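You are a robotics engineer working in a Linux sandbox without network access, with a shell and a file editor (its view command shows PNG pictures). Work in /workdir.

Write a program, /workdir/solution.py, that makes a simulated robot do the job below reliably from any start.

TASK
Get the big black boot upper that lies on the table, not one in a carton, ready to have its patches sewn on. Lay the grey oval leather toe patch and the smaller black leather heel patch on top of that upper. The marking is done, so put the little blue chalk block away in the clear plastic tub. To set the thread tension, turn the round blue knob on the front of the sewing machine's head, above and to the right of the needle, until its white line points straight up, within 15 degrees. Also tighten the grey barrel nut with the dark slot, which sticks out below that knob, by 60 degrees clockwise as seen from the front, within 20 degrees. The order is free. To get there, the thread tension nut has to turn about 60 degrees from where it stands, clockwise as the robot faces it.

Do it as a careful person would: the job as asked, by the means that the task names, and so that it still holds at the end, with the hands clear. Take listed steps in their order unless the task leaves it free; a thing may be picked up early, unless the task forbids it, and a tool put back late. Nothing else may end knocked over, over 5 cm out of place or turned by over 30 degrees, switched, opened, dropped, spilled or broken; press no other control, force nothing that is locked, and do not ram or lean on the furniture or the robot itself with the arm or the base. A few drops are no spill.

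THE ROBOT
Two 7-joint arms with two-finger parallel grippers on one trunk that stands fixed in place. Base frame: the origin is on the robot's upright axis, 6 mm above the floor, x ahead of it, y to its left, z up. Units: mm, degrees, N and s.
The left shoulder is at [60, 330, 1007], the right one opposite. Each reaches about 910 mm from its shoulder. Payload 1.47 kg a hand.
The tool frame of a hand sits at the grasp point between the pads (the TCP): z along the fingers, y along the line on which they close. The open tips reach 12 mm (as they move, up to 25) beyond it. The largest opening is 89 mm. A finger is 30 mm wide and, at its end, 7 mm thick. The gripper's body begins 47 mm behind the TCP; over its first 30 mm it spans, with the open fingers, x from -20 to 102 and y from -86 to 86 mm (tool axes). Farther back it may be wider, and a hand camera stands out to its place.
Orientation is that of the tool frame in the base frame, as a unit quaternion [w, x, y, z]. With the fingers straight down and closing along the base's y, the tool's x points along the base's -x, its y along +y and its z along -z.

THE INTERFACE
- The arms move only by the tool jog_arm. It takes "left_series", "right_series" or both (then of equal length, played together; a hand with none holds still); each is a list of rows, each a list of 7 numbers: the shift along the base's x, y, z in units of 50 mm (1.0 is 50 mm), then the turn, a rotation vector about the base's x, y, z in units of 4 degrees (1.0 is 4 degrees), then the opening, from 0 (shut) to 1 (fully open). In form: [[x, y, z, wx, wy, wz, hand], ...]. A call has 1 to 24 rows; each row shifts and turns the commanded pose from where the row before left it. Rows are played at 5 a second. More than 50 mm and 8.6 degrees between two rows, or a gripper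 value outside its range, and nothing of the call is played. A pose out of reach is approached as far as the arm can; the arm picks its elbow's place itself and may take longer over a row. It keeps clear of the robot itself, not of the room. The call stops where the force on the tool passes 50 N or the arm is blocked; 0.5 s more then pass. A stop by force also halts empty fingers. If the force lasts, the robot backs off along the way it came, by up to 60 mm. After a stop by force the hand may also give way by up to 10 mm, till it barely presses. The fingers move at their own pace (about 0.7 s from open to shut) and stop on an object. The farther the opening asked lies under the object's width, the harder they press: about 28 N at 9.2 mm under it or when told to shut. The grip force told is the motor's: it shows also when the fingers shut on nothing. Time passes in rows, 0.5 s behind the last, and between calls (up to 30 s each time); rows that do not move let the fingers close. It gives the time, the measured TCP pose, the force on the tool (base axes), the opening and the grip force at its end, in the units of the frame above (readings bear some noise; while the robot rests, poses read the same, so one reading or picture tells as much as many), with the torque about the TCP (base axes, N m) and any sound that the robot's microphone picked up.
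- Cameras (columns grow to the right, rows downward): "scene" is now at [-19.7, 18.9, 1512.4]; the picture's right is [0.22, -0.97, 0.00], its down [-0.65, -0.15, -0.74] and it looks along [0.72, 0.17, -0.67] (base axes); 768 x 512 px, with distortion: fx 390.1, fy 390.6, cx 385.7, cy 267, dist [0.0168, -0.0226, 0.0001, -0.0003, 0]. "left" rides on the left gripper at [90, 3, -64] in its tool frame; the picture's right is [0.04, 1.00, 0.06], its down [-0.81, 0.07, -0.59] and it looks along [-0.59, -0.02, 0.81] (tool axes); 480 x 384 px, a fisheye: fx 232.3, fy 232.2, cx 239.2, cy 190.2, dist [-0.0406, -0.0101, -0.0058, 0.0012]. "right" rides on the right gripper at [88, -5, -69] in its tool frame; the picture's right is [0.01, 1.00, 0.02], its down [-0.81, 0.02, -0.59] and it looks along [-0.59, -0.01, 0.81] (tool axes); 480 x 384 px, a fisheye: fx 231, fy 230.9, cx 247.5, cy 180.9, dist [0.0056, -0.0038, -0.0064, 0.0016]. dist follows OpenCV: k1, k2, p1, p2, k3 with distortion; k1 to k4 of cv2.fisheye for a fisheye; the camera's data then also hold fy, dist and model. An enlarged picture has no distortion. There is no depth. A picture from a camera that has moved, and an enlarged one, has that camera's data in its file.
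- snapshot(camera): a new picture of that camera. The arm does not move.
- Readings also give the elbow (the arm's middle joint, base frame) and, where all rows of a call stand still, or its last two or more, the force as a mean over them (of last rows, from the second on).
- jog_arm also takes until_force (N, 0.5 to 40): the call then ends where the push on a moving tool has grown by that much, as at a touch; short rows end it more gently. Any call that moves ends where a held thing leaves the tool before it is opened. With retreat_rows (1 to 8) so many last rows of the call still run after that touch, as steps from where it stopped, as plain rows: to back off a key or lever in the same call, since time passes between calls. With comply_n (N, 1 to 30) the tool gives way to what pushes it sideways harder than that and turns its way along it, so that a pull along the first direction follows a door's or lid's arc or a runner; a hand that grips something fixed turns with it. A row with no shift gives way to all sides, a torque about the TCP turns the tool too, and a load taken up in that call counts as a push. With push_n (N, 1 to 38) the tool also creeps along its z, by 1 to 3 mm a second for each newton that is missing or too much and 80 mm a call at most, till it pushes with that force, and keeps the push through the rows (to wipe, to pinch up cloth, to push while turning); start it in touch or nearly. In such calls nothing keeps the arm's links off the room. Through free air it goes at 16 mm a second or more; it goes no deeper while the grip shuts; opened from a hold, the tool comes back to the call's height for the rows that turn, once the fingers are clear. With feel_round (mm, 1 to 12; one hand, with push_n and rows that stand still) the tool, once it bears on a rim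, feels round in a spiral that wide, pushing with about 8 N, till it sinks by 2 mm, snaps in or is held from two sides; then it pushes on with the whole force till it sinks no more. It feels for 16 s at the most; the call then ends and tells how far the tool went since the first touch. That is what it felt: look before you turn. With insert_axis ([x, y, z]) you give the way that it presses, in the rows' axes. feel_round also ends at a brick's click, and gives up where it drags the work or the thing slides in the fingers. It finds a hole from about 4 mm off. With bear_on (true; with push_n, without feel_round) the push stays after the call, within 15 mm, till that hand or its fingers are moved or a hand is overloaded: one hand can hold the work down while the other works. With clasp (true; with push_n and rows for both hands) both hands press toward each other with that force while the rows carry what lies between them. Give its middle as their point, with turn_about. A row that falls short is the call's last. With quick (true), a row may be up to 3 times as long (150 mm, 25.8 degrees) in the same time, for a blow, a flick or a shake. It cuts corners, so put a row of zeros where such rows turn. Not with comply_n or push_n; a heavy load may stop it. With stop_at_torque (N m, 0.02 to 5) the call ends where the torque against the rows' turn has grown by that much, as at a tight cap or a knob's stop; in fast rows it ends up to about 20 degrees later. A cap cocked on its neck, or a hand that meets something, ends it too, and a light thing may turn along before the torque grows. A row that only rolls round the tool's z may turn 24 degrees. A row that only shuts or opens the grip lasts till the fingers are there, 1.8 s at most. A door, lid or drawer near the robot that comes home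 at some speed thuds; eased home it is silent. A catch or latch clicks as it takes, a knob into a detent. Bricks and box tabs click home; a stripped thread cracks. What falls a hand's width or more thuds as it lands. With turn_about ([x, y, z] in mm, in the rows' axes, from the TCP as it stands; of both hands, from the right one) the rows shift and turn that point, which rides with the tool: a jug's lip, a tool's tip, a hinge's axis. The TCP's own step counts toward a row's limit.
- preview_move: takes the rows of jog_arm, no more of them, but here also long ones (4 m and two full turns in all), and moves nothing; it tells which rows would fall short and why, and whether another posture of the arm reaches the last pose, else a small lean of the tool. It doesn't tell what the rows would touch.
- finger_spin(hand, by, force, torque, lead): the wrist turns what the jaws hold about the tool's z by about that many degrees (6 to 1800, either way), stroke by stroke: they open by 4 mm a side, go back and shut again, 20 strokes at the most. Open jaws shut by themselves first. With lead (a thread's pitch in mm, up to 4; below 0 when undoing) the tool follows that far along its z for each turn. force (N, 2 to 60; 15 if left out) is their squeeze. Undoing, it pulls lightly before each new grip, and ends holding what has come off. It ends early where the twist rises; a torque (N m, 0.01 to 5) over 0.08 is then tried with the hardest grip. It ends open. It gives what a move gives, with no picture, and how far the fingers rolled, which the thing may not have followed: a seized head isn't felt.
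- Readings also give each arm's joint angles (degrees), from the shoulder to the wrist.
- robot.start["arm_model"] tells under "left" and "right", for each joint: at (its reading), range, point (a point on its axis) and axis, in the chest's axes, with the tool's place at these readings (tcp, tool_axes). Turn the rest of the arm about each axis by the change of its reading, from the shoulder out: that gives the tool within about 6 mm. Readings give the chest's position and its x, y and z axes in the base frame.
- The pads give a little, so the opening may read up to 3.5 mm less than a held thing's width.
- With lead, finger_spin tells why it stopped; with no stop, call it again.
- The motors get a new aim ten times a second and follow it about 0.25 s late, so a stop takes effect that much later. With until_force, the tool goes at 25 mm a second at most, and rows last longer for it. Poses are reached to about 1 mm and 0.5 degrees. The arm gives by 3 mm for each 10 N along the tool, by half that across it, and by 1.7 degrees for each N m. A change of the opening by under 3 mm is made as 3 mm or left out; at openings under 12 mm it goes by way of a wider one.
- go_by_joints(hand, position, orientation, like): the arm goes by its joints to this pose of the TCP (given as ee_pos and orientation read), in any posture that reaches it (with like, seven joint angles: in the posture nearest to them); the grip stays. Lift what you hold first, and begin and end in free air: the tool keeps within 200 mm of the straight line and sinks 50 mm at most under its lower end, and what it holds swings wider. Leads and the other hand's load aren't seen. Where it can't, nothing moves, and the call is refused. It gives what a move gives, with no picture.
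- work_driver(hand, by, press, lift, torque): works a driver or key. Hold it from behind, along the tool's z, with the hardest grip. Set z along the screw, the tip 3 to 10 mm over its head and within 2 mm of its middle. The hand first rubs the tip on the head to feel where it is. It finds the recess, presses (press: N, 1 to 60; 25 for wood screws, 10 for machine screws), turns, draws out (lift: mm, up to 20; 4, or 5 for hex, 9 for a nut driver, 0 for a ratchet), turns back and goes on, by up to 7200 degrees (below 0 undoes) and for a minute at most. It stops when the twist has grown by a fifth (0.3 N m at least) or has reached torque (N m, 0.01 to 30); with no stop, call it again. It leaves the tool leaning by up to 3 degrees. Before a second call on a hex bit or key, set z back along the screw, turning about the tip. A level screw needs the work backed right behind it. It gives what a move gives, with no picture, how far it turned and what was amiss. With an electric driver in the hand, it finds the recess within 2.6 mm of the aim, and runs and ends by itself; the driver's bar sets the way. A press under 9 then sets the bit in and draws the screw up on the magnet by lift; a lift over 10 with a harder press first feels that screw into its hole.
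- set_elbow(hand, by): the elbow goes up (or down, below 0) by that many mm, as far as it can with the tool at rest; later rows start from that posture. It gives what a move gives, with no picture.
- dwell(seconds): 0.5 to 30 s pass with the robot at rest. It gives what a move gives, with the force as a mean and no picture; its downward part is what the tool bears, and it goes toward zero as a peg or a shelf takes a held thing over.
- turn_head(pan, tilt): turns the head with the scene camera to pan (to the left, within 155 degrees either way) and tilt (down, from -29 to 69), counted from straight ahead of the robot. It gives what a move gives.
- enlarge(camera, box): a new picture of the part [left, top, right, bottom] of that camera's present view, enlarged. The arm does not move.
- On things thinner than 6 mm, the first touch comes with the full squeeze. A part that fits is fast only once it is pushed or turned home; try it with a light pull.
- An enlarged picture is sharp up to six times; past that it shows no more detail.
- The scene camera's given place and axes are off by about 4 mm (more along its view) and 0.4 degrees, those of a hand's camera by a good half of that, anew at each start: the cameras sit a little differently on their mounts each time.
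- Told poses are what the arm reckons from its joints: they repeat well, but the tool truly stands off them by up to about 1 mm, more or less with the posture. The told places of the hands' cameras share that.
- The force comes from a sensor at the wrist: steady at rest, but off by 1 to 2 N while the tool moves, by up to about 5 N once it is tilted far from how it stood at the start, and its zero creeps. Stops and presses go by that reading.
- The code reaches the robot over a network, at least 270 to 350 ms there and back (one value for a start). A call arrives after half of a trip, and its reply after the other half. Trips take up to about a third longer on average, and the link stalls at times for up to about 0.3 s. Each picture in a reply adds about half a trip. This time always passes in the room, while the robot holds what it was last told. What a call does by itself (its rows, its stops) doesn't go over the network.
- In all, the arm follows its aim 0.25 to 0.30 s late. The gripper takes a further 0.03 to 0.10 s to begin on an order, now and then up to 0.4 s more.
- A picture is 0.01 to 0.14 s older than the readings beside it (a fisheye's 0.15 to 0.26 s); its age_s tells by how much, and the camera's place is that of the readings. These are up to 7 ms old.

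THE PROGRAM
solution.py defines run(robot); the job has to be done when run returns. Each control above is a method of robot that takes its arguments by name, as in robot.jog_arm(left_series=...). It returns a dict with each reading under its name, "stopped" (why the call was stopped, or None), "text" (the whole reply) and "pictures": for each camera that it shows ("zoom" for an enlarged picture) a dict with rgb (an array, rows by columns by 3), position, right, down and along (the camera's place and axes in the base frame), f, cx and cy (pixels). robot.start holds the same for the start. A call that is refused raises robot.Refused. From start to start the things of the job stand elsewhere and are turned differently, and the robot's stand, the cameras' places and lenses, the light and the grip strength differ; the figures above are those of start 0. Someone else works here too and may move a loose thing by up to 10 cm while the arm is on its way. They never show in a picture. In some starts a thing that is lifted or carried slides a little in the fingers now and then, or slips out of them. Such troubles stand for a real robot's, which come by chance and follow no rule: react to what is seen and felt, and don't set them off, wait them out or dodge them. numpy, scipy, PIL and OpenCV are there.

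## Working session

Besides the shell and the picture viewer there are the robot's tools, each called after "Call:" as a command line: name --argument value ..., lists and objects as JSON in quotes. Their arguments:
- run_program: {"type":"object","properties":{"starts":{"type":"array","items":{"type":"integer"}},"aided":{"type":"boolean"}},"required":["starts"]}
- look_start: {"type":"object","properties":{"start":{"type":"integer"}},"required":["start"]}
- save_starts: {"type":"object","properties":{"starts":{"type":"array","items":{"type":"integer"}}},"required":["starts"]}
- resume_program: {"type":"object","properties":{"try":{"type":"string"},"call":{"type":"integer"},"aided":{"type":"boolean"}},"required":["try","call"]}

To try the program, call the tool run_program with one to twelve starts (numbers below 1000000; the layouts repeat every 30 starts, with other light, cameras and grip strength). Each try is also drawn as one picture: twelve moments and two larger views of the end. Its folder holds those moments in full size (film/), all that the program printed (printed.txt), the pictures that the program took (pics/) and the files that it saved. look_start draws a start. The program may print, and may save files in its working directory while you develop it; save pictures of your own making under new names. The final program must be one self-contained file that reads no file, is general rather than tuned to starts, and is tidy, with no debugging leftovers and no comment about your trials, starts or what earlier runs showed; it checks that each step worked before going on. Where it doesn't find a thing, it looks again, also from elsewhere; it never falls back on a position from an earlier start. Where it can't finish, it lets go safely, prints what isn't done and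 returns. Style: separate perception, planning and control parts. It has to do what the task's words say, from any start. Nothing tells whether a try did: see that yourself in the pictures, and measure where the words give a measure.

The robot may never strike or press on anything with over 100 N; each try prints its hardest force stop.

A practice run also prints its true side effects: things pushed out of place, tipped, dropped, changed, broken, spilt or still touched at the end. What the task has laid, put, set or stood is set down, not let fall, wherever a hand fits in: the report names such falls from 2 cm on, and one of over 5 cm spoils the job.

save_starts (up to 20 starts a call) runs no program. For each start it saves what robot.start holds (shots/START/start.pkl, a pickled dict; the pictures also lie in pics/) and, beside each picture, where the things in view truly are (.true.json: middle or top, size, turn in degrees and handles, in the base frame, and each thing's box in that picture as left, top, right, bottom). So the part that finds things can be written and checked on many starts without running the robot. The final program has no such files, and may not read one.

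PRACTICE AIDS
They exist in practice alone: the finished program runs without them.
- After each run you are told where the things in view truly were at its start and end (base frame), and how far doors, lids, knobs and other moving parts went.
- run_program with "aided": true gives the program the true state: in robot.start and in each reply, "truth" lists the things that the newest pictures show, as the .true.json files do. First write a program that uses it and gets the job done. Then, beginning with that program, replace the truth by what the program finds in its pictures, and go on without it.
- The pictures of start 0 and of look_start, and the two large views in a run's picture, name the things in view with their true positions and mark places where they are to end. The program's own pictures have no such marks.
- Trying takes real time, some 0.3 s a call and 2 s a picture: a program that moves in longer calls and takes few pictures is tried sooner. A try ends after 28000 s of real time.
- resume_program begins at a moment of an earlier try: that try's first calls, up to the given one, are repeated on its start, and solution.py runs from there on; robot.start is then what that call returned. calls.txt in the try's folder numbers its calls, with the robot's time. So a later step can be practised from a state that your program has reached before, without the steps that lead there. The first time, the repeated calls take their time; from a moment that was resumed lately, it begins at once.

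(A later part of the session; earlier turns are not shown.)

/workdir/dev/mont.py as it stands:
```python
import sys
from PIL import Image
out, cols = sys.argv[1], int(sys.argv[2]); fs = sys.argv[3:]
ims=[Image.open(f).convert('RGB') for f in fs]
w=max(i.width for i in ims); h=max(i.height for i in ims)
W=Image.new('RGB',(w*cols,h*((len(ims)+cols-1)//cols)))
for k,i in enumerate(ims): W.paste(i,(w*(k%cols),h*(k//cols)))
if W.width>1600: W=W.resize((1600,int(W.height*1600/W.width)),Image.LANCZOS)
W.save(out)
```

Call:
run_program --starts '[1,2,5,6,10,15]' --aided true

```text
start 1: the program ran to its end; ended at 281 s after 162 calls; force stops 0; side effects: none; picture: runs/018_start1/film.png
truly, at the start (base frame, mm): grey toe patch middle [559.0, -280.0, 767.0], its own corners [[529.0, -325.0, 767.0], [595.0, -321.0, 767.0], [579.0, -236.0, 767.0], [534.0, -239.0, 767.0]], 100% lying open; boot upper at the machine middle [692.0, 158.0, 784.0], its own corners [[462.0, 218.0, 711.0], [452.0, -33.0, 725.0], [942.0, 90.0, 770.0], [824.0, 299.0, 766.0]], 93% lying open; black heel patch middle [563.0, -130.0, 767.0], its own corners [[532.0, -173.0, 767.0], [592.0, -174.0, 767.0], [586.0, -88.0, 767.0], [542.0, -86.0, 767.0]], 100% lying open; blue chalk holder middle [620.0, 472.0, 780.0], turned -24.0 degrees; clear tub middle [863.0, 483.0, 803.0], turned 84.0 degrees; blue pre-tension knob middle [657.0, -55.0, 1134.0], turned to -70.0 degrees (shut -90.0, open 90.0); thread tension nut middle [659.0, -8.0, 1062.0], turned to 0.0 degrees (shut -90.0, open 90.0); counter reset key middle [657.0, -276.0, 1126.0], slid to -0.0 (shut 0.0, open 2.0); back-tack key middle [656.0, -312.0, 1126.0], slid to -0.0 (shut 0.0, open 2.0); half-stitch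 key middle [684.0, 7.0, 1038.0], slid to -0.0 (shut 0.0, open 2.0); large stitch key middle [684.0, 7.0, 1018.0], slid to -0.0 (shut 0.0, open 2.0)
truly, at the end (base frame, mm): grey toe patch middle [588.0, 130.0, 796.0], its own corners [[572.0, 79.0, 790.0], [634.0, 102.0, 798.0], [593.0, 178.0, 802.0], [552.0, 162.0, 792.0]], 100% lying open; boot upper at the machine middle [687.0, 162.0, 781.0], its own corners [[458.0, 226.0, 709.0], [450.0, -26.0, 714.0], [936.0, 91.0, 767.0], [821.0, 302.0, 766.0]], 92% lying open; black heel patch middle [681.0, 159.0, 807.0], its own corners [[646.0, 121.0, 798.0], [704.0, 116.0, 790.0], [708.0, 198.0, 818.0], [665.0, 203.0, 821.0]], 100% lying open; blue chalk holder middle [881.0, 487.0, 783.0], turned 22.0 degrees; clear tub middle [865.0, 483.0, 803.0], turned 83.0 degrees; blue pre-tension knob middle [657.0, -55.0, 1134.0], turned to -0.2 degrees (shut -90.0, open 90.0); thread tension nut middle [659.0, -8.0, 1062.0], turned to 59.4 degrees (shut -90.0, open 90.0)
truly, parts that move: blue pre-tension knob turns from -90 (shut) to 90 (open) degrees: -70 at the start, -70 to -0.2 on the way, -0.2 at the end; thread tension nut turns from -90 (shut) to 90 (open) degrees: 0 at the start, 0 to 59.4 on the way, 59.4 at the end; counter reset key slides from 0 (shut) to 2 (open) mm: -0 at the start, -0 to -0 on the way, -0 at the end; back-tack key slides from 0 (shut) to 2 (open) mm: -0 at the start, -0 to -0 on the way, -0 at the end; half-stitch key slides from 0 (shut) to 2 (open) mm: -0 at the start, -0 to -0 on the way, -0 at the end; large stitch key slides from 0 (shut) to 2 (open) mm: -0 at the start, -0 to -0 on the way, -0 at the end; handwheel turns from 0 (shut) to 360 (open) degrees: 0 at the start, 0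 to 0 on the way, 0 at the end; power switch turns from -12 (shut) to 12 (open) degrees: 12 at the start, 12 to 12 on the way, 12 at the end

start 2: the program ran to its end; ended at 417 s after 236 calls; force stops 0; side effects: none; picture: runs/018_start2/film.png
truly, at the start (base frame, mm): grey toe patch middle [605.0, 260.0, 769.0], its own corners [[617.0, 207.0, 769.0], [659.0, 259.0, 769.0], [586.0, 304.0, 769.0], [558.0, 269.0, 769.0]], 100% lying open; boot upper at the machine middle [373.0, 654.0, 786.0], its own corners [[173.0, 526.0, 713.0], [351.0, 348.0, 727.0], [592.0, 792.0, 772.0], [358.0, 847.0, 769.0]], 93% lying open; black heel patch middle [497.0, 364.0, 769.0], its own corners [[508.0, 313.0, 769.0], [549.0, 355.0, 769.0], [481.0, 410.0, 769.0], [451.0, 379.0, 769.0]], 100% lying open; blue chalk holder middle [273.0, 926.0, 782.0], turned 21.0 degrees; clear tub middle [136.0, 904.0, 807.0], turned -6.0 degrees; blue pre-tension knob middle [505.0, 484.0, 1136.0], turned to -70.0 degrees (shut -90.0, open 90.0); thread tension nut middle [473.0, 518.0, 1064.0], turned to 0.0 degrees (shut -90.0, open 90.0); needle lamp key middle [492.0, 533.0, 1038.0], slid to -0.0 (shut 0.0, open 2.0); large stitch key middle [479.0, 546.0, 1021.0], slid to -0.0 (shut 0.0, open 2.0); counter reset key middle [668.0, 335.0, 1128.0], slid to -0.0 (shut 0.0, open 2.0); back-tack key middle [694.0, 310.0, 1128.0], slid to -0.0 (shut 0.0, open 2.0); power switch middle [720.0, 281.0, 1130.0], turned to 12.0 degrees (shut -12.0, open 12.0); needle bar middle [471.0, 591.0, 1015.0], slid to -0.0 (shut 0.0, open 28.0)
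truly, at the end (base frame, mm): grey toe patch middle [345.0, 554.0, 798.0], its own corners [[365.0, 504.0, 792.0], [399.0, 561.0, 796.0], [320.0, 595.0, 805.0], [297.0, 557.0, 797.0]], 100% lying open; boot upper at the machine middle [369.0, 654.0, 784.0], its own corners [[166.0, 528.0, 713.0], [345.0, 351.0, 718.0], [590.0, 789.0, 769.0], [357.0, 847.0, 769.0]], 92% lying open; black heel patch middle [381.0, 656.0, 807.0], its own corners [[403.0, 611.0, 791.0], [430.0, 664.0, 792.0], [355.0, 694.0, 821.0], [334.0, 656.0, 820.0]], 100% lying open; blue chalk holder middle [206.0, 911.0, 786.0], turned 76.0 degrees; clear tub middle [205.0, 908.0, 807.0], turned -9.0 degrees; blue pre-tension knob middle [505.0, 484.0, 1136.0], turned to -0.9 degrees (shut -90.0, open 90.0); thread tension nut middle [473.0, 518.0, 1064.0], turned to 62.4 degrees (shut -90.0, open 90.0)
truly, parts that move: blue pre-tension knob turns from -90 (shut) to 90 (open) degrees: -70 at the start, -70 to -0.9 on the way, -0.9 at the end; thread tension nut turns from -90 (shut) to 90 (open) degrees: 0 at the start, 0 to 90 on the way, 62.4 at the end; needle lamp key slides from 0 (shut) to 2 (open) mm: -0 at the start, -0 to -0 on the way, -0 at the end; large stitch key slides from 0 (shut) to 2 (open) mm: -0 at the start, -0 to -0 on the way, -0 at the end; counter reset key slides from 0 (shut) to 2 (open) mm: -0 at the start, -0 to -0 on the way, -0 at the end; back-tack key slides from 0 (shut) to 2 (open) mm: -0 at the start, -0 to -0 on the way, -0 at the end; power switch turns from -12 (shut) to 12 (open) degrees: 12 at the start, 12 to 12 on the way, 12 at the end; needle bar slides from 0 (shut) to 28 (open) mm: -0 at the start, -0 to -0 on the way, -0 at the end
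RETRY tightening the tension nut it is still 61 degrees off

start 5: the program ran to its end; ended at 581 s after 350 calls; force stops 0; side effects: none; picture: runs/018_start5/film.png
truly, at the start (base frame, mm): grey toe patch middle [535.0, -300.0, 767.0], its own corners [[502.0, -343.0, 767.0], [568.0, -343.0, 767.0], [558.0, -258.0, 767.0], [513.0, -258.0, 767.0]], 100% lying open; boot upper at the machine middle [695.0, 129.0, 784.0], its own corners [[470.0, 203.0, 712.0], [444.0, -47.0, 725.0], [941.0, 45.0, 771.0], [836.0, 261.0, 767.0]], 93% lying open; black heel patch middle [549.0, -151.0, 767.0], its own corners [[515.0, -191.0, 767.0], [574.0, -197.0, 767.0], [574.0, -110.0, 767.0], [531.0, -106.0, 767.0]], 100% lying open; blue chalk holder middle [612.0, 402.0, 780.0], turned -37.0 degrees; clear tub middle [688.0, 483.0, 803.0], turned 117.0 degrees; blue pre-tension knob middle [647.0, -81.0, 1134.0], turned to -70.0 degrees (shut -90.0, open 90.0); thread tension nut middle [653.0, -35.0, 1063.0], turned to 0.0 degrees (shut -90.0, open 90.0); counter reset key middle [633.0, -302.0, 1126.0], slid to -0.0 (shut 0.0, open 2.0); back-tack key middle [630.0, -338.0, 1126.0], slid to -0.0 (shut 0.0, open 2.0); large stitch key middle [679.0, -22.0, 1019.0], slid to -0.0 (shut 0.0, open 2.0); power switch middle [624.0, -376.0, 1129.0], turned to 12.0 degrees (shut -12.0, open 12.0)
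truly, at the end (base frame, mm): grey toe patch middle [586.0, 107.0, 796.0], its own corners [[581.0, 54.0, 792.0], [636.0, 90.0, 801.0], [581.0, 155.0, 798.0], [545.0, 131.0, 787.0]], 100% lying open; boot upper at the machine middle [693.0, 130.0, 782.0], its own corners [[467.0, 208.0, 712.0], [444.0, -42.0, 717.0], [938.0, 45.0, 767.0], [836.0, 262.0, 767.0]], 92% lying open; black heel patch middle [682.0, 121.0, 806.0], its own corners [[642.0, 87.0, 798.0], [699.0, 75.0, 787.0], [714.0, 155.0, 816.0], [672.0, 166.0, 820.0]], 100% lying open; blue chalk holder middle [686.0, 483.0, 784.0], turned 13.0 degrees; clear tub middle [688.0, 483.0, 803.0], turned 117.0 degrees; blue pre-tension knob middle [647.0, -81.0, 1134.0], turned to -1.0 degrees (shut -90.0, open 90.0); thread tension nut middle [653.0, -35.0, 1063.0], turned to 10.4 degrees (shut -90.0, open 90.0)
truly, parts that move: blue pre-tension knob turns from -90 (shut) to 90 (open) degrees: -70 at the start, -70 to -1 on the way, -1 at the end; thread tension nut turns from -90 (shut) to 90 (open) degrees: 0 at the start, 0 to 90 on the way, 10.4 at the end; counter reset key slides from 0 (shut) to 2 (open) mm: -0 at the start, -0 to -0 on the way, -0 at the end; back-tack key slides from 0 (shut) to 2 (open) mm: -0 at the start, -0 to -0 on the way, -0 at the end; large stitch key slides from 0 (shut) to 2 (open) mm: -0 at the start, -0 to -0 on the way, -0 at the end; power switch turns from -12 (shut) to 12 (open) degrees: 12 at the start, 12 to 12 on the way, 12 at the end; half-stitch key slides from 0 (shut) to 2 (open) mm: -0 at the start, -0 to -0 on the way, -0 at the end; presser bar slides from 0 (shut) to 12 (open) mm: -0 at the start, -0 to -0 on the way, -0 at the end
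RETRY tightening the tension nut it is still 54 degrees off
RETRY tightening the tension nut the fingers met something beside it
RETRY tightening the tension nut its mark is not to be seen
RETRY tightening the tension nut its mark is not to be seen
RETRY tightening the tension nut its mark is not to be seen
RETRY tightening the tension nut its mark is not to be seen
RETRY tightening the tension nut its mark is not to be seen
RETRY tightening the tension nut its mark is not to be seen
Not done: tightening the tension nut (its mark is not to be seen).

start 6: the program ran to its end; ended at 286 s after 166 calls; force stops 0; side effects: none; picture: runs/018_start6/film.png
truly, at the start (base frame, mm): grey toe patch middle [591.0, -214.0, 755.0], its own corners [[564.0, -261.0, 755.0], [630.0, -251.0, 755.0], [606.0, -168.0, 755.0], [562.0, -175.0, 755.0]], 100% lying open; boot upper at the machine middle [683.0, 235.0, 772.0], its own corners [[448.0, 273.0, 700.0], [461.0, 23.0, 713.0], [938.0, 190.0, 759.0], [801.0, 387.0, 755.0]], 93% lying open; black heel patch middle [581.0, -64.0, 755.0], its own corners [[554.0, -109.0, 755.0], [613.0, -105.0, 755.0], [600.0, -19.0, 755.0], [556.0, -22.0, 755.0]], 100% lying open; blue chalk holder middle [630.0, 583.0, 769.0], turned -105.0 degrees; clear tub middle [820.0, 499.0, 793.0], turned -32.0 degrees; blue pre-tension knob middle [667.0, 20.0, 1122.0], turned to -70.0 degrees (shut -90.0, open 90.0); thread tension nut middle [666.0, 66.0, 1051.0], turned to 0.0 degrees (shut -90.0, open 90.0); counter reset key middle [687.0, -200.0, 1114.0], slid to -0.0 (shut 0.0, open 2.0); back-tack key middle [690.0, -236.0, 1114.0], slid to -0.0 (shut 0.0, open 2.0)
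truly, at the end (base frame, mm): grey toe patch middle [584.0, 186.0, 784.0], its own corners [[567.0, 135.0, 778.0], [630.0, 157.0, 785.0], [591.0, 234.0, 790.0], [549.0, 219.0, 781.0]], 100% lying open; boot upper at the machine middle [679.0, 237.0, 770.0], its own corners [[444.0, 280.0, 698.0], [459.0, 29.0, 703.0], [933.0, 190.0, 755.0], [799.0, 389.0, 755.0]], 92% lying open; black heel patch middle [667.0, 245.0, 799.0], its own corners [[636.0, 204.0, 789.0], [695.0, 203.0, 784.0], [690.0, 286.0, 810.0], [646.0, 288.0, 809.0]], 100% lying open; blue chalk holder middle [840.0, 502.0, 773.0], turned -169.0 degrees; clear tub middle [823.0, 501.0, 793.0], turned -31.0 degrees; blue pre-tension knob middle [667.0, 20.0, 1122.0], turned to -0.9 degrees (shut -90.0, open 90.0); thread tension nut middle [666.0, 66.0, 1051.0], turned to 59.8 degrees (shut -90.0, open 90.0)
truly, parts that move: blue pre-tension knob turns from -90 (shut) to 90 (open) degrees: -70 at the start, -70 to -0.9 on the way, -0.9 at the end; thread tension nut turns from -90 (shut) to 90 (open) degrees: 0 at the start, 0 to 59.8 on the way, 59.8 at the end; counter reset key slides from 0 (shut) to 2 (open) mm: -0 at the start, -0 to -0 on the way, -0 at the end; back-tack key slides from 0 (shut) to 2 (open) mm: -0 at the start, -0 to -0 on the way, -0 at the end; handwheel turns from 0 (shut) to 360 (open) degrees: 0 at the start, 0 to 0 on the way, 0 at the end; power switch turns from -12 (shut) to 12 (open) degrees: 12 at the start, 12 to 12 on the way, 12 at the end; thread take-up slides from 0 (shut) to 45 (open) mm: -0 at the start, -0 to -0 on the way, -0 at the end; half-stitch key slides from 0 (shut) to 2 (open) mm: -0 at the start, -0 to -0 on the way, -0 at the end

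start 10: the program ran to its end; ended at 275 s after 151 calls; force stops 0; side effects: none; picture: runs/018_start10/film.png
truly, at the start (base frame, mm): grey toe patch middle [484.0, -438.0, 753.0], its own corners [[457.0, -485.0, 753.0], [523.0, -476.0, 753.0], [500.0, -393.0, 753.0], [456.0, -399.0, 753.0]], 100% lying open; boot upper at the machine middle [581.0, 9.0, 770.0], its own corners [[347.0, 51.0, 698.0], [357.0, -200.0, 712.0], [836.0, -39.0, 757.0], [702.0, 160.0, 753.0]], 93% lying open; black heel patch middle [476.0, -288.0, 753.0], its own corners [[448.0, -333.0, 753.0], [508.0, -330.0, 753.0], [495.0, -244.0, 753.0], [452.0, -246.0, 753.0]], 100% lying open; blue chalk holder middle [652.0, 299.0, 767.0], turned -136.0 degrees; clear tub middle [863.0, 373.0, 792.0], turned -1.0 degrees; blue pre-tension knob middle [563.0, -205.0, 1120.0], turned to -70.0 degrees (shut -90.0, open 90.0); thread tension nut middle [562.0, -159.0, 1049.0], turned to 0.0 degrees (shut -90.0, open 90.0); counter reset key middle [581.0, -426.0, 1112.0], slid to -0.0 (shut 0.0, open 2.0); large stitch key middle [586.0, -142.0, 1005.0], slid to -0.0 (shut 0.0, open 2.0); back-tack key middle [583.0, -462.0, 1112.0], slid to -0.0 (shut 0.0, open 2.0); power switch middle [582.0, -501.0, 1115.0], turned to 12.0 degrees (shut -12.0, open 12.0); presser bar middle [615.0, -86.0, 979.0], slid to -0.0 (shut 0.0, open 12.0); foot lifter lever middle [681.0, -40.0, 1062.0], turned to 0.0 degrees (shut 0.0, open 60.0); stitch length dial middle [596.0, -457.0, 1012.0], turned to 0.0 degrees (shut -60.0, open 60.0); roller foot middle [610.0, -81.0, 949.0], turned to -0.0 degrees (shut 0.0, open 360.0)
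truly, at the end (base frame, mm): grey toe patch middle [476.0, -12.0, 782.0], its own corners [[491.0, -64.0, 781.0], [529.0, -10.0, 789.0], [455.0, 31.0, 781.0], [430.0, -5.0, 771.0]], 100% lying open; boot upper at the machine middle [578.0, 12.0, 768.0], its own corners [[343.0, 59.0, 697.0], [355.0, -193.0, 702.0], [832.0, -38.0, 753.0], [700.0, 163.0, 753.0]], 92% lying open; black heel patch middle [555.0, 10.0, 795.0], its own corners [[546.0, -40.0, 782.0], [600.0, -15.0, 784.0], [557.0, 57.0, 807.0], [518.0, 39.0, 803.0]], 100% lying open; blue chalk holder middle [879.0, 373.0, 771.0], turned -177.0 degrees; clear tub middle [865.0, 373.0, 792.0], turned -1.0 degrees; blue pre-tension knob middle [563.0, -205.0, 1120.0], turned to -0.5 degrees (shut -90.0, open 90.0); thread tension nut middle [562.0, -159.0, 1049.0], turned to 59.6 degrees (shut -90.0, open 90.0)
truly, parts that move: blue pre-tension knob turns from -90 (shut) to 90 (open) degrees: -70 at the start, -70 to -0.5 on the way, -0.5 at the end; thread tension nut turns from -90 (shut) to 90 (open) degrees: 0 at the start, 0 to 59.6 on the way, 59.6 at the end; counter reset key slides from 0 (shut) to 2 (open) mm: -0 at the start, -0 to -0 on the way, -0 at the end; large stitch key slides from 0 (shut) to 2 (open) mm: -0 at the start, -0 to -0 on the way, -0 at the end; back-tack key slides from 0 (shut) to 2 (open) mm: -0 at the start, -0 to -0 on the way, -0 at the end; power switch turns from -12 (shut) to 12 (open) degrees: 12 at the start, 12 to 12 on the way, 12 at the end; presser bar slides from 0 (shut) to 12 (open) mm: -0 at the start, -0 to -0 on the way, -0 at the end; foot lifter lever turns from 0 (shut) to 60 (open) degrees: 0 at the start, 0 to 0 on the way, 0 at the end

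start 15: the program ran to its end; ended at 208 s after 124 calls; force stops 0; side effects: none; picture: runs/018_start15/film.png
truly, at the start (base frame, mm): grey toe patch middle [567.0, 312.0, 751.0], its own corners [[584.0, 260.0, 751.0], [621.0, 316.0, 751.0], [543.0, 354.0, 751.0], [519.0, 316.0, 751.0]], 100% lying open; boot upper at the machine middle [294.0, 679.0, 768.0], its own corners [[109.0, 530.0, 696.0], [305.0, 373.0, 709.0], [498.0, 839.0, 755.0], [259.0, 870.0, 751.0]], 93% lying open; black heel patch middle [449.0, 404.0, 751.0], its own corners [[464.0, 354.0, 751.0], [501.0, 401.0, 751.0], [428.0, 448.0, 751.0], [401.0, 414.0, 751.0]], 100% lying open; blue chalk holder middle [57.0, 736.0, 764.0], turned 152.0 degrees; clear tub middle [163.0, 1066.0, 788.0], turned -75.0 degrees; blue pre-tension knob middle [444.0, 525.0, 1118.0], turned to -70.0 degrees (shut -90.0, open 90.0); thread tension nut middle [408.0, 554.0, 1047.0], turned to 0.0 degrees (shut -90.0, open 90.0)
truly, at the end (base frame, mm): grey toe patch middle [567.0, 312.0, 751.0], its own corners [[584.0, 260.0, 751.0], [621.0, 316.0, 751.0], [543.0, 354.0, 751.0], [519.0, 316.0, 751.0]], 100% lying open; boot upper at the machine middle [294.0, 679.0, 768.0], its own corners [[109.0, 530.0, 696.0], [305.0, 373.0, 709.0], [498.0, 839.0, 755.0], [259.0, 870.0, 751.0]], 93% lying open; black heel patch middle [449.0, 404.0, 751.0], its own corners [[464.0, 354.0, 751.0], [501.0, 401.0, 751.0], [428.0, 448.0, 751.0], [401.0, 414.0, 751.0]], 100% lying open; blue chalk holder middle [164.0, 1082.0, 768.0], turned 78.0 degrees; clear tub middle [163.0, 1066.0, 788.0], turned -75.0 degrees; blue pre-tension knob middle [444.0, 525.0, 1118.0], turned to -0.4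 degrees (shut -90.0, open 90.0); thread tension nut middle [408.0, 554.0, 1047.0], turned to 0.0 degrees (shut -90.0, open 90.0)
truly, parts that move: blue pre-tension knob turns from -90 (shut) to 90 (open) degrees: -70 at the start, -70 to -0.4 on the way, -0.4 at the end; thread tension nut turns from -90 (shut) to 90 (open) degrees: 0 at the start, 0 to 0 on the way, 0 at the end; half-stitch key slides from 0 (shut) to 2 (open) mm: -0 at the start, -0 to -0 on the way, -0 at the end; needle lamp key slides from 0 (shut) to 2 (open) mm: -0 at the start, -0 to -0 on the way, -0 at the end; large stitch key slides from 0 (shut) to 2 (open) mm: -0 at the start, -0 to -0 on the way, -0 at the end; thread take-up slides from 0 (shut) to 45 (open) mm: -0 at the start, -0 to -0 on the way, -0 at the end; counter reset key slides from 0 (shut) to 2 (open) mm: -0 at the start, -0 to -0 on the way, -0 at the end; back-tack key slides from 0 (shut) to 2 (open) mm: -0 at the start, -0 to -0 on the way, -0 at the end
RETRY tightening the tension nut go_by_joints was refused: it found no way there; nothing moved
RETRY tightening the tension nut go_by_joints was refused: it found no way there; nothing moved
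RETRY tightening the tension nut go_by_joints was refused: it found no way there; nothing moved
RETRY tightening the tension nut go_by_joints was refused: it found no way there; nothing moved
RETRY tightening the tension nut go_by_joints was refused: it found no way there; nothing moved
RETRY tightening the tension nut go_by_joints was refused: it found no way there; nothing moved
RETRY tightening the tension nut go_by_joints was refused: it found no way there; nothing moved
RETRY tightening the tension nut go_by_joints was refused: it found no way there; nothing moved
Not done: tightening the tension nut (go_by_joints was refused: it found no way there; nothing moved).
RETRY laying both patches on the upper no arm can reach it safely
RETRY laying both patches on the upper no arm can reach it safely
RETRY laying both patches on the upper no arm can reach it safely
RETRY laying both patches on the upper no arm can reach it safely
RETRY laying both patches on the upper no arm can reach it safely
RETRY laying both patches on the upper no arm can reach it safely
RETRY laying both patches on the upper no arm can reach it safely
RETRY laying both patches on the upper no arm can reach it safely
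Not done: laying both patches on the upper (no arm can reach it safely).
```

```bash
cd /workdir && for s in 2 5; do echo == $s; grep -e 'read_' -e reconcile -e 'TRUE thread' -e '> measure' -e '> sight ' runs/018_start$s/log.txt | cut -c1-150 | head -24; done; ls runs/018_start2/pics/*zoom.png | head -14; ls runs/018_start5/pics/*zoom.png | head -14
```

```text
== 2
     TRUE thread tension nut [ -5.   48.1 294.7] {'now': 0.0} 
  > reconcile Dial([-19.    1.1 366.5] -70) (0.0s) {'cam': array([0.8, 1.3])}
  > sight Dial([-19.    1.1 366.5] -70) (0.1s) 
  > measure [left, Pose([-96.9   1.1 366.5] z[1. 0. 0.] x[ 0.   -0.71  0.71]), Dial([-15.5   1.1 366.5] -70)] (0.7s) 
  > reconcile Dial([-19.    0.2 368.1] -0) (0.0s) {'cam': array([-1.2,  1.5])}
  > sight Dial([-19.    0.2 368.1] -0) (0.1s) 
  > reconcile Dial([-25.   56.1 300. ] 13) (0.0s) {'slot': 0.56, 'cam': array([5.2, 5.5])}
  > sight Dial([-25.   56.1 300. ] 13) (1.6s) 
  > measure [left, Pose([-102.9   56.1  300. ] z[1. 0. 0.] x[ 0.   -0.71  0.71]), Dial([-25.8  56.1 300. ] 13)] (2.1s) 
     TRUE thread tension nut [ -8.5  47.  296.1] {'now': 0.1} 
     TRUE thread tension nut [ -8.5  47.  296.1] {'now': 59.9} 
  > reconcile None (0.0s) {'slot': 0.4, 'cam': array([8.1, 6.6])}
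  > reconcile None (0.0s) {'slot': 0.94, 'cam': array([23.1,  6.1])}
  > reconcile None (0.0s) {'cam': array([-3.5, -2.4])}
  > reconcile None (0.0s) {'slot': 1.02, 'cam': array([36.2,  9.2])}
  > reconcile None (0.0s) {'cam': array([ 1.3, -0.2])}
  > reconcile None (0.0s) {'cam': array([11.9, -1.2])}
  > reconcile None (0.0s) {'slot': 0.77, 'cam': array([9.5, 7.6])}
  > reconcile None (0.0s) {'cam': array([6.8, 1.8])}
  > reconcile None (0.0s) {'cam': array([-14.2,  -2.8])}
  > reconcile Dial([-25.8  57.3 305.1] 11) (0.0s) {'cam': array([-1.5,  0.3])}
  > sight Dial([-25.8  57.3 305.1] 11) (3.9s) 
     TRUE thread tension nut [ -8.5  47.  296.1] {'now': 90.0} 
  > reconcile None (0.0s) {'slot': 0.39, 'cam': array([8. , 6.7])}
== 5
     TRUE thread tension nut [-16.5  50.9 297.5] {'now': 0.0} 
  > reconcile Dial([-19.    4.1 369.3] -70) (0.0s) {'cam': array([-6.1,  0.3])}
  > sight Dial([-19.    4.1 369.3] -70) (0.1s) 
  > measure [left, Pose([-96.9   4.1 369.3] z[1. 0. 0.] x[0. 0. 1.]), Dial([-27.4   4.1 369.3] -70)] (0.6s) 
  > reconcile Dial([-19.   -0.2 367.8] -1) (0.0s) {'cam': array([-1.,  0.])}
  > sight Dial([-19.   -0.2 367.8] -1) (0.1s) 
  > reconcile None (0.0s) {'slot': 0.62, 'cam': array([-4. ,  2.6])}
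  > reconcile None (0.0s) {'slot': 0.54, 'cam': array([-1. ,  2.5])}
  > reconcile None (0.0s) {'cam': array([-6.4,  0.7])}
  > reconcile None (0.0s) {'slot': 0.36, 'cam': array([-6.8, 14.4])}
  > reconcile None (0.0s) {'cam': array([-0.6,  0. ])}
  > reconcile None (0.0s) {'cam': array([ 8.4, -6.7])}
  > reconcile None (0.0s) {'slot': 0.61, 'cam': array([ 0.8, -1.7])}
  > reconcile None (0.0s) {'cam': array([-22.4,   3.2])}
  > reconcile Dial([-25.   45.2 295.5] 9) (0.0s) {'cam': array([ 7.9, -7. ])}
  > sight Dial([-25.   45.2 295.5] 9) (3.8s) 
  > measure [left, Pose([-102.9   45.2  295.5] z[1. 0. 0.] x[0. 0. 1.]), Dial([-25.5  45.2 295.5] 9)] (4.1s) 
     TRUE thread tension nut [ -8.1  46.8 296.3] {'now': 59.0} 
     TRUE thread tension nut [ -8.1  46.8 296.3] {'now': 59.1} 
  > reconcile None (0.0s) {'slot': 0.73, 'cam': array([1.4, 1. ])}
  > reconcile None (0.0s) {'slot': 0.47, 'cam': array([4.3, 1. ])}
  > reconcile None (0.0s) {'cam': array([-0.9, -0.8])}
  > reconcile None (0.0s) {'slot': 0.69, 'cam': array([2.2, 0.3])}
  > reconcile None (0.0s) {'cam': array([1. , 1.1])}
runs/018_start2/pics/012_zoom.png
runs/018_start2/pics/022_zoom.png
runs/018_start2/pics/026_zoom.png
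runs/018_start2/pics/041_zoom.png
runs/018_start2/pics/045_zoom.png
runs/018_start2/pics/051_zoom.png
runs/018_start2/pics/055_zoom.png
runs/018_start2/pics/072_zoom.png
runs/018_start2/pics/076_zoom.png
runs/018_start2/pics/079_zoom.png
runs/018_start2/pics/083_zoom.png
runs/018_start2/pics/086_zoom.png
runs/018_start2/pics/099_zoom.png
runs/018_start2/pics/102_zoom.png
runs/018_start5/pics/011_zoom.png
runs/018_start5/pics/023_zoom.png
runs/018_start5/pics/026_zoom.png
runs/018_start5/pics/042_zoom.png
runs/018_start5/pics/046_zoom.png
runs/018_start5/pics/052_zoom.png
runs/018_start5/pics/056_zoom.png
runs/018_start5/pics/059_zoom.png
runs/018_start5/pics/063_zoom.png
runs/018_start5/pics/067_zoom.png
runs/018_start5/pics/082_zoom.png
runs/018_start5/pics/086_zoom.png
runs/018_start5/pics/089_zoom.png
runs/018_start5/pics/093_zoom.png
```

```bash
cd /workdir && grep -n -e plan_ -e route -e TROUBLE -e find_ runs/018_start15/log.txt | cut -c1-220 | awk '!s[substr($0,5,60)]++' | head -50; grep -B6 -m1 'refused' runs/018_start15/log.txt | cut -c1-200
```

```text
10:  > find_bench Pose([457.7 538.9 749.1] z[0. 0. 1.] x[0.62 0.79 0.  ]) (0.0s) 
12:  > find_bench Pose([456.4 536.9 750.3] z[0. 0. 1.] x[0.62 0.79 0.  ]) (0.0s) 
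13:  > plan_turning Plan(left q[ -4. -14.  25. 162.  78. -76. -29.] Pose([-96.9   0.  368. ] z[1. 0. 0.] x[0. 0. 1.]) .. Pose([-96.9   0.  368. ] z[1. 0. 0.] x[ 0.   -0.64  0.77])) (0.5s) 
14:  > route [[-99.1  11.4  14.9  56.8  47.4  -5.2 -61.2], [ -2.4 -15.7  27.4 125.8  61.6 -74.6 -30.4], [ -3.5 -14.4  25.  161.7  77.9 -76.  -28.9]] (0.0s) 
58:  > plan_turning Plan(left q[ 12.  -2.   0. 175.  64. -87.  -7.] Pose([-82.9  46.5 296.5] z[1. 0. 0.] x[0. 0. 1.]) .. Pose([-82.9  46.5 296.5] z[1. 0. 0.] x[ 0.   -0.64  0.77])) (0.4s) 
59:  > route [[ 21.1 -15.4  25.3 170.5  44.6 -64.5 -18.1], [ 11.8  -2.4   0.  175.1  63.7 -86.8  -6.5]] (0.0s) 
61:  ! measure TROUBLE go_by_joints was refused: it found no way there; nothing moved
62:  ! attempt TROUBLE go_by_joints was refused: it found no way there; nothing moved
65:  > route [[ 11.8  -2.4   0.  175.1  63.7 -86.8  -6.5]] (0.0s) 
100:  > plan_overview Plan(left q[-110.  -22.    0.  130.   39.   56.  -76.] Pose([-80. 500. 330.] z[ 0.62  0.   -0.79] x[0.79 0.   0.62]) .. Pose([-80. 500. 330.] z[ 0.62  0.   -0.79] x[0.79 0.   0.62])) (0.1s) 
101:  > route [[-22.5 -30.2  32.3 118.8  31.4  53.8 -78.2], [-41.8 -34.4   9.3 115.5  56.5 -23.1 -43. ], [-109.5  -21.8    0.   130.2   39.    55.9  -75.7]] (0.1s) 
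108:  > find_chalk Chalk([-81.6 435.9  12.3] h103 [24.5 14.8 24.5]) (0.2s) 
111:  > find_chalk Chalk([-82.4 435.2  13.4] h101 [26.8 16.1 26.8]) (0.1s) 
113:  > find_tub Tub([242.6 562.6] 1.027) (0.9s) {'tub': 0.78}
116:  > find_tub None (0.5s) {'tub': 0.62}
118:  > plan_overview Plan(left q[-98.   5.   0. 104.  36.  49. -65.] Pose([ 70. 560. 330.] z[ 0.62  0.   -0.79] x[0.79 0.   0.62]) .. Pose([ 70. 560. 330.] z[ 0.62  0.   -0.79] x[0.79 0.   0.62])) (0.0s) 
119:  > route [[-98.2   5.    0.  104.   36.3  48.9 -65.4]] (0.0s) 
123:  > find_chalk Chalk([-79.6 436.8  12. ] h102 [24.  14.5 24. ]) (0.2s) 
126:  > find_chalk Chalk([-79.9 436.7  13.3] h100 [26.7 16.1 26.7]) (0.1s) 
128:  > find_tub Tub([241.4 557.3] 0.952) (0.9s) {'tub': 0.98}
131:  > find_tub Tub([239.9 556.5] 0.959) (0.5s) {'tub': 1.0}
134:  > plan_chalk_grip Plan(left q[-90.  -5.   0. 137.  -0.  48.  61.] Pose([-79.9 436.7 135. ] z[ 0.  0. -1.] x[-0.17  0.99  0.  ]) .. Pose([-79.9 436.7  38.3] z[ 0.  0. -1.] x[-0.17  0.99  0.  ])) (0.1s) 
135:  > route [[-90.2  -4.9   0.  136.7  -0.   48.2  61.1]] (0.0s) 
141:  > find_chalk Chalk([-82.9 434.7  13.1] h101 [26.3 15.9 26.3]) (0.1s) 
149:  > plan_chalk_release [[Pose([237.7 555.2 130. ] z[ 0.15  0.09 -0.98] x[0.85 0.5  0.17])], [Pose([237.7 555.2 130. ] z[ 0.15  0.09 -0.98] x[0.85 0.5  0.17]), Pose([237.7 555.2 108. ] z[ 0.15  0.09 -0.98] x[0.85 0.5 
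153:  > find_tub Tub([241.5 556.9] 0.942) (0.6s) {'tub': 0.94}
164:  > route [[-109.5  -21.8    0.   130.2   39.    55.9  -75.7]] (0.0s) 
168:  > find_chalk Chalk([257.  565.2  12.1] h28 [24.1 14.5 24.1]) (0.2s) 
171:  > find_chalk Chalk([255.5 564.1  13.1] h27 [26.3 15.9 26.3]) (0.1s) 
173:  > find_tub Tub([242.3 562.6] 1.024) (0.9s) {'tub': 0.79}
176:  > find_tub None (0.5s) {'tub': 0.63}
183:  > find_chalk Chalk([256.7 565.7  11.9] h27 [23.8 14.4 23.8]) (0.2s) 
186:  > find_chalk Chalk([254.5 564.4  13.4] h26 [26.9 16.2 26.9]) (0.1s) 
188:  > find_tub Tub([241.2 557.4] 0.950) (0.8s) {'tub': 0.99}
191:  > find_tub Tub([239.7 556.1] 0.959) (0.5s) {'tub': 1.0}
195:  > route [[-149.8   30.     0.    65.     0.   110.   -60. ]] (0.0s) 
199:  > find_upper Sheet([ 72.2 209.5] h24 a70762) (0.2s) 
201:  > find_loose_leather [Sheet([-104.9 -230.7] h-84 a6790), Sheet([-106.   -78.5] h-90 a5534), Sheet([ -46.8 -217.7] h86 a420)] (0.3s) 
205:  ! plan_patch TROUBLE no arm can reach it safely
206:  ! stand_over TROUBLE no arm can reach it safely
207:  ! lay TROUBLE no arm can reach it safely
208:  ! attempt TROUBLE no arm can reach it safely
212:  > find_upper Sheet([ 72.2 209.4] h24 a70766) (0.2s) 
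214:  > find_loose_leather [Sheet([-104.9 -230.7] h-84 a6775), Sheet([-106.   -78.5] h-90 a5536), Sheet([ -46.7 -218. ] h89 a434)] (0.3s) 
225:  > find_upper Sheet([ 72.1 209.4] h24 a70772) (0.2s) 
227:  > find_loose_leather [Sheet([-104.9 -230.7] h-84 a6788), Sheet([-106.   -78.5] h-90 a5532), Sheet([ -46.8 -217.8] h87 a426)] (0.3s) 
238:  > find_upper Sheet([ 72.2 209.5] h24 a70778) (0.2s) 
240:  > find_loose_leather [Sheet([-104.9 -230.8] h-84 a6772), Sheet([-106.   -78.5] h-90 a5538), Sheet([ -46.9 -217.7] h85 a420)] (0.3s) 
251:  > find_upper Sheet([ 72.2 209.4] h24 a70770) (0.2s) 
253:  > find_loose_leather [Sheet([-104.9 -230.7] h-84 a6786), Sheet([-106.   -78.5] h-90 a5545), Sheet([ -46.8 -217.8] h87 a426)] (0.3s) 
  > sight Dial([-19.    0.4 367.5] -1) (0.1s) 
  > adjust None (0.1s) 
  > attempt None (0.8s) 
  > plan_turning Plan(left q[ 12.  -2.   0. 175.  64. -87.  -7.] Pose([-82.9  46.5 296.5] z[1. 0. 0.] x[0. 0. 1.]) .. Pose([-82.9  46.5 296.5] z[1. 0. 0.] x[ 0.   -0.64  0.77])) (0.4s) 
  > route [[ 21.1 -15.4  25.3 170.5  44.6 -64.5 -18.1], [ 11.8  -2.4   0.  175.1  63.7 -86.8  -6.5]] (0.0s) 
38 t=68 go_ l [-278.3 -206.9  328.2] F [0.7, -0.4, -0.3] w 43.6 q [ 21 -15  25 170  45 -65 -19]  
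  ! measure TROUBLE go_by_joints was refused: it found no way there; nothing moved
```

```bash
cd /workdir && python3 dev/mont.py pics/m1.png 5 runs/018_start2/pics/{051,055,072,076,079}_zoom.png runs/018_start5/pics/{052,056,059,082,086}_zoom.png $(ls runs/018_start1/pics/*zoom.png | sed -n 6,9p) $(ls runs/018_start6/pics/*zoom.png | sed -n 6,8p) $(ls runs/018_start10/pics/*zoom.png | sed -n 6,8p); ls runs/018_start15/pics/*scene.png | head -3; python3 dev/mont.py pics/m2.png 2 $(ls runs/018_start15/pics/*scene.png | sed -n 2,3p) runs/018_start15/film/$(ls runs/018_start15/film | sed -n 4p) runs/018_start15/film/$(ls runs/018_start15/film | sed -n 5p)
```

```text
runs/018_start15/pics/000_scene.png
runs/018_start15/pics/011_scene.png
runs/018_start15/pics/116_scene.png
```

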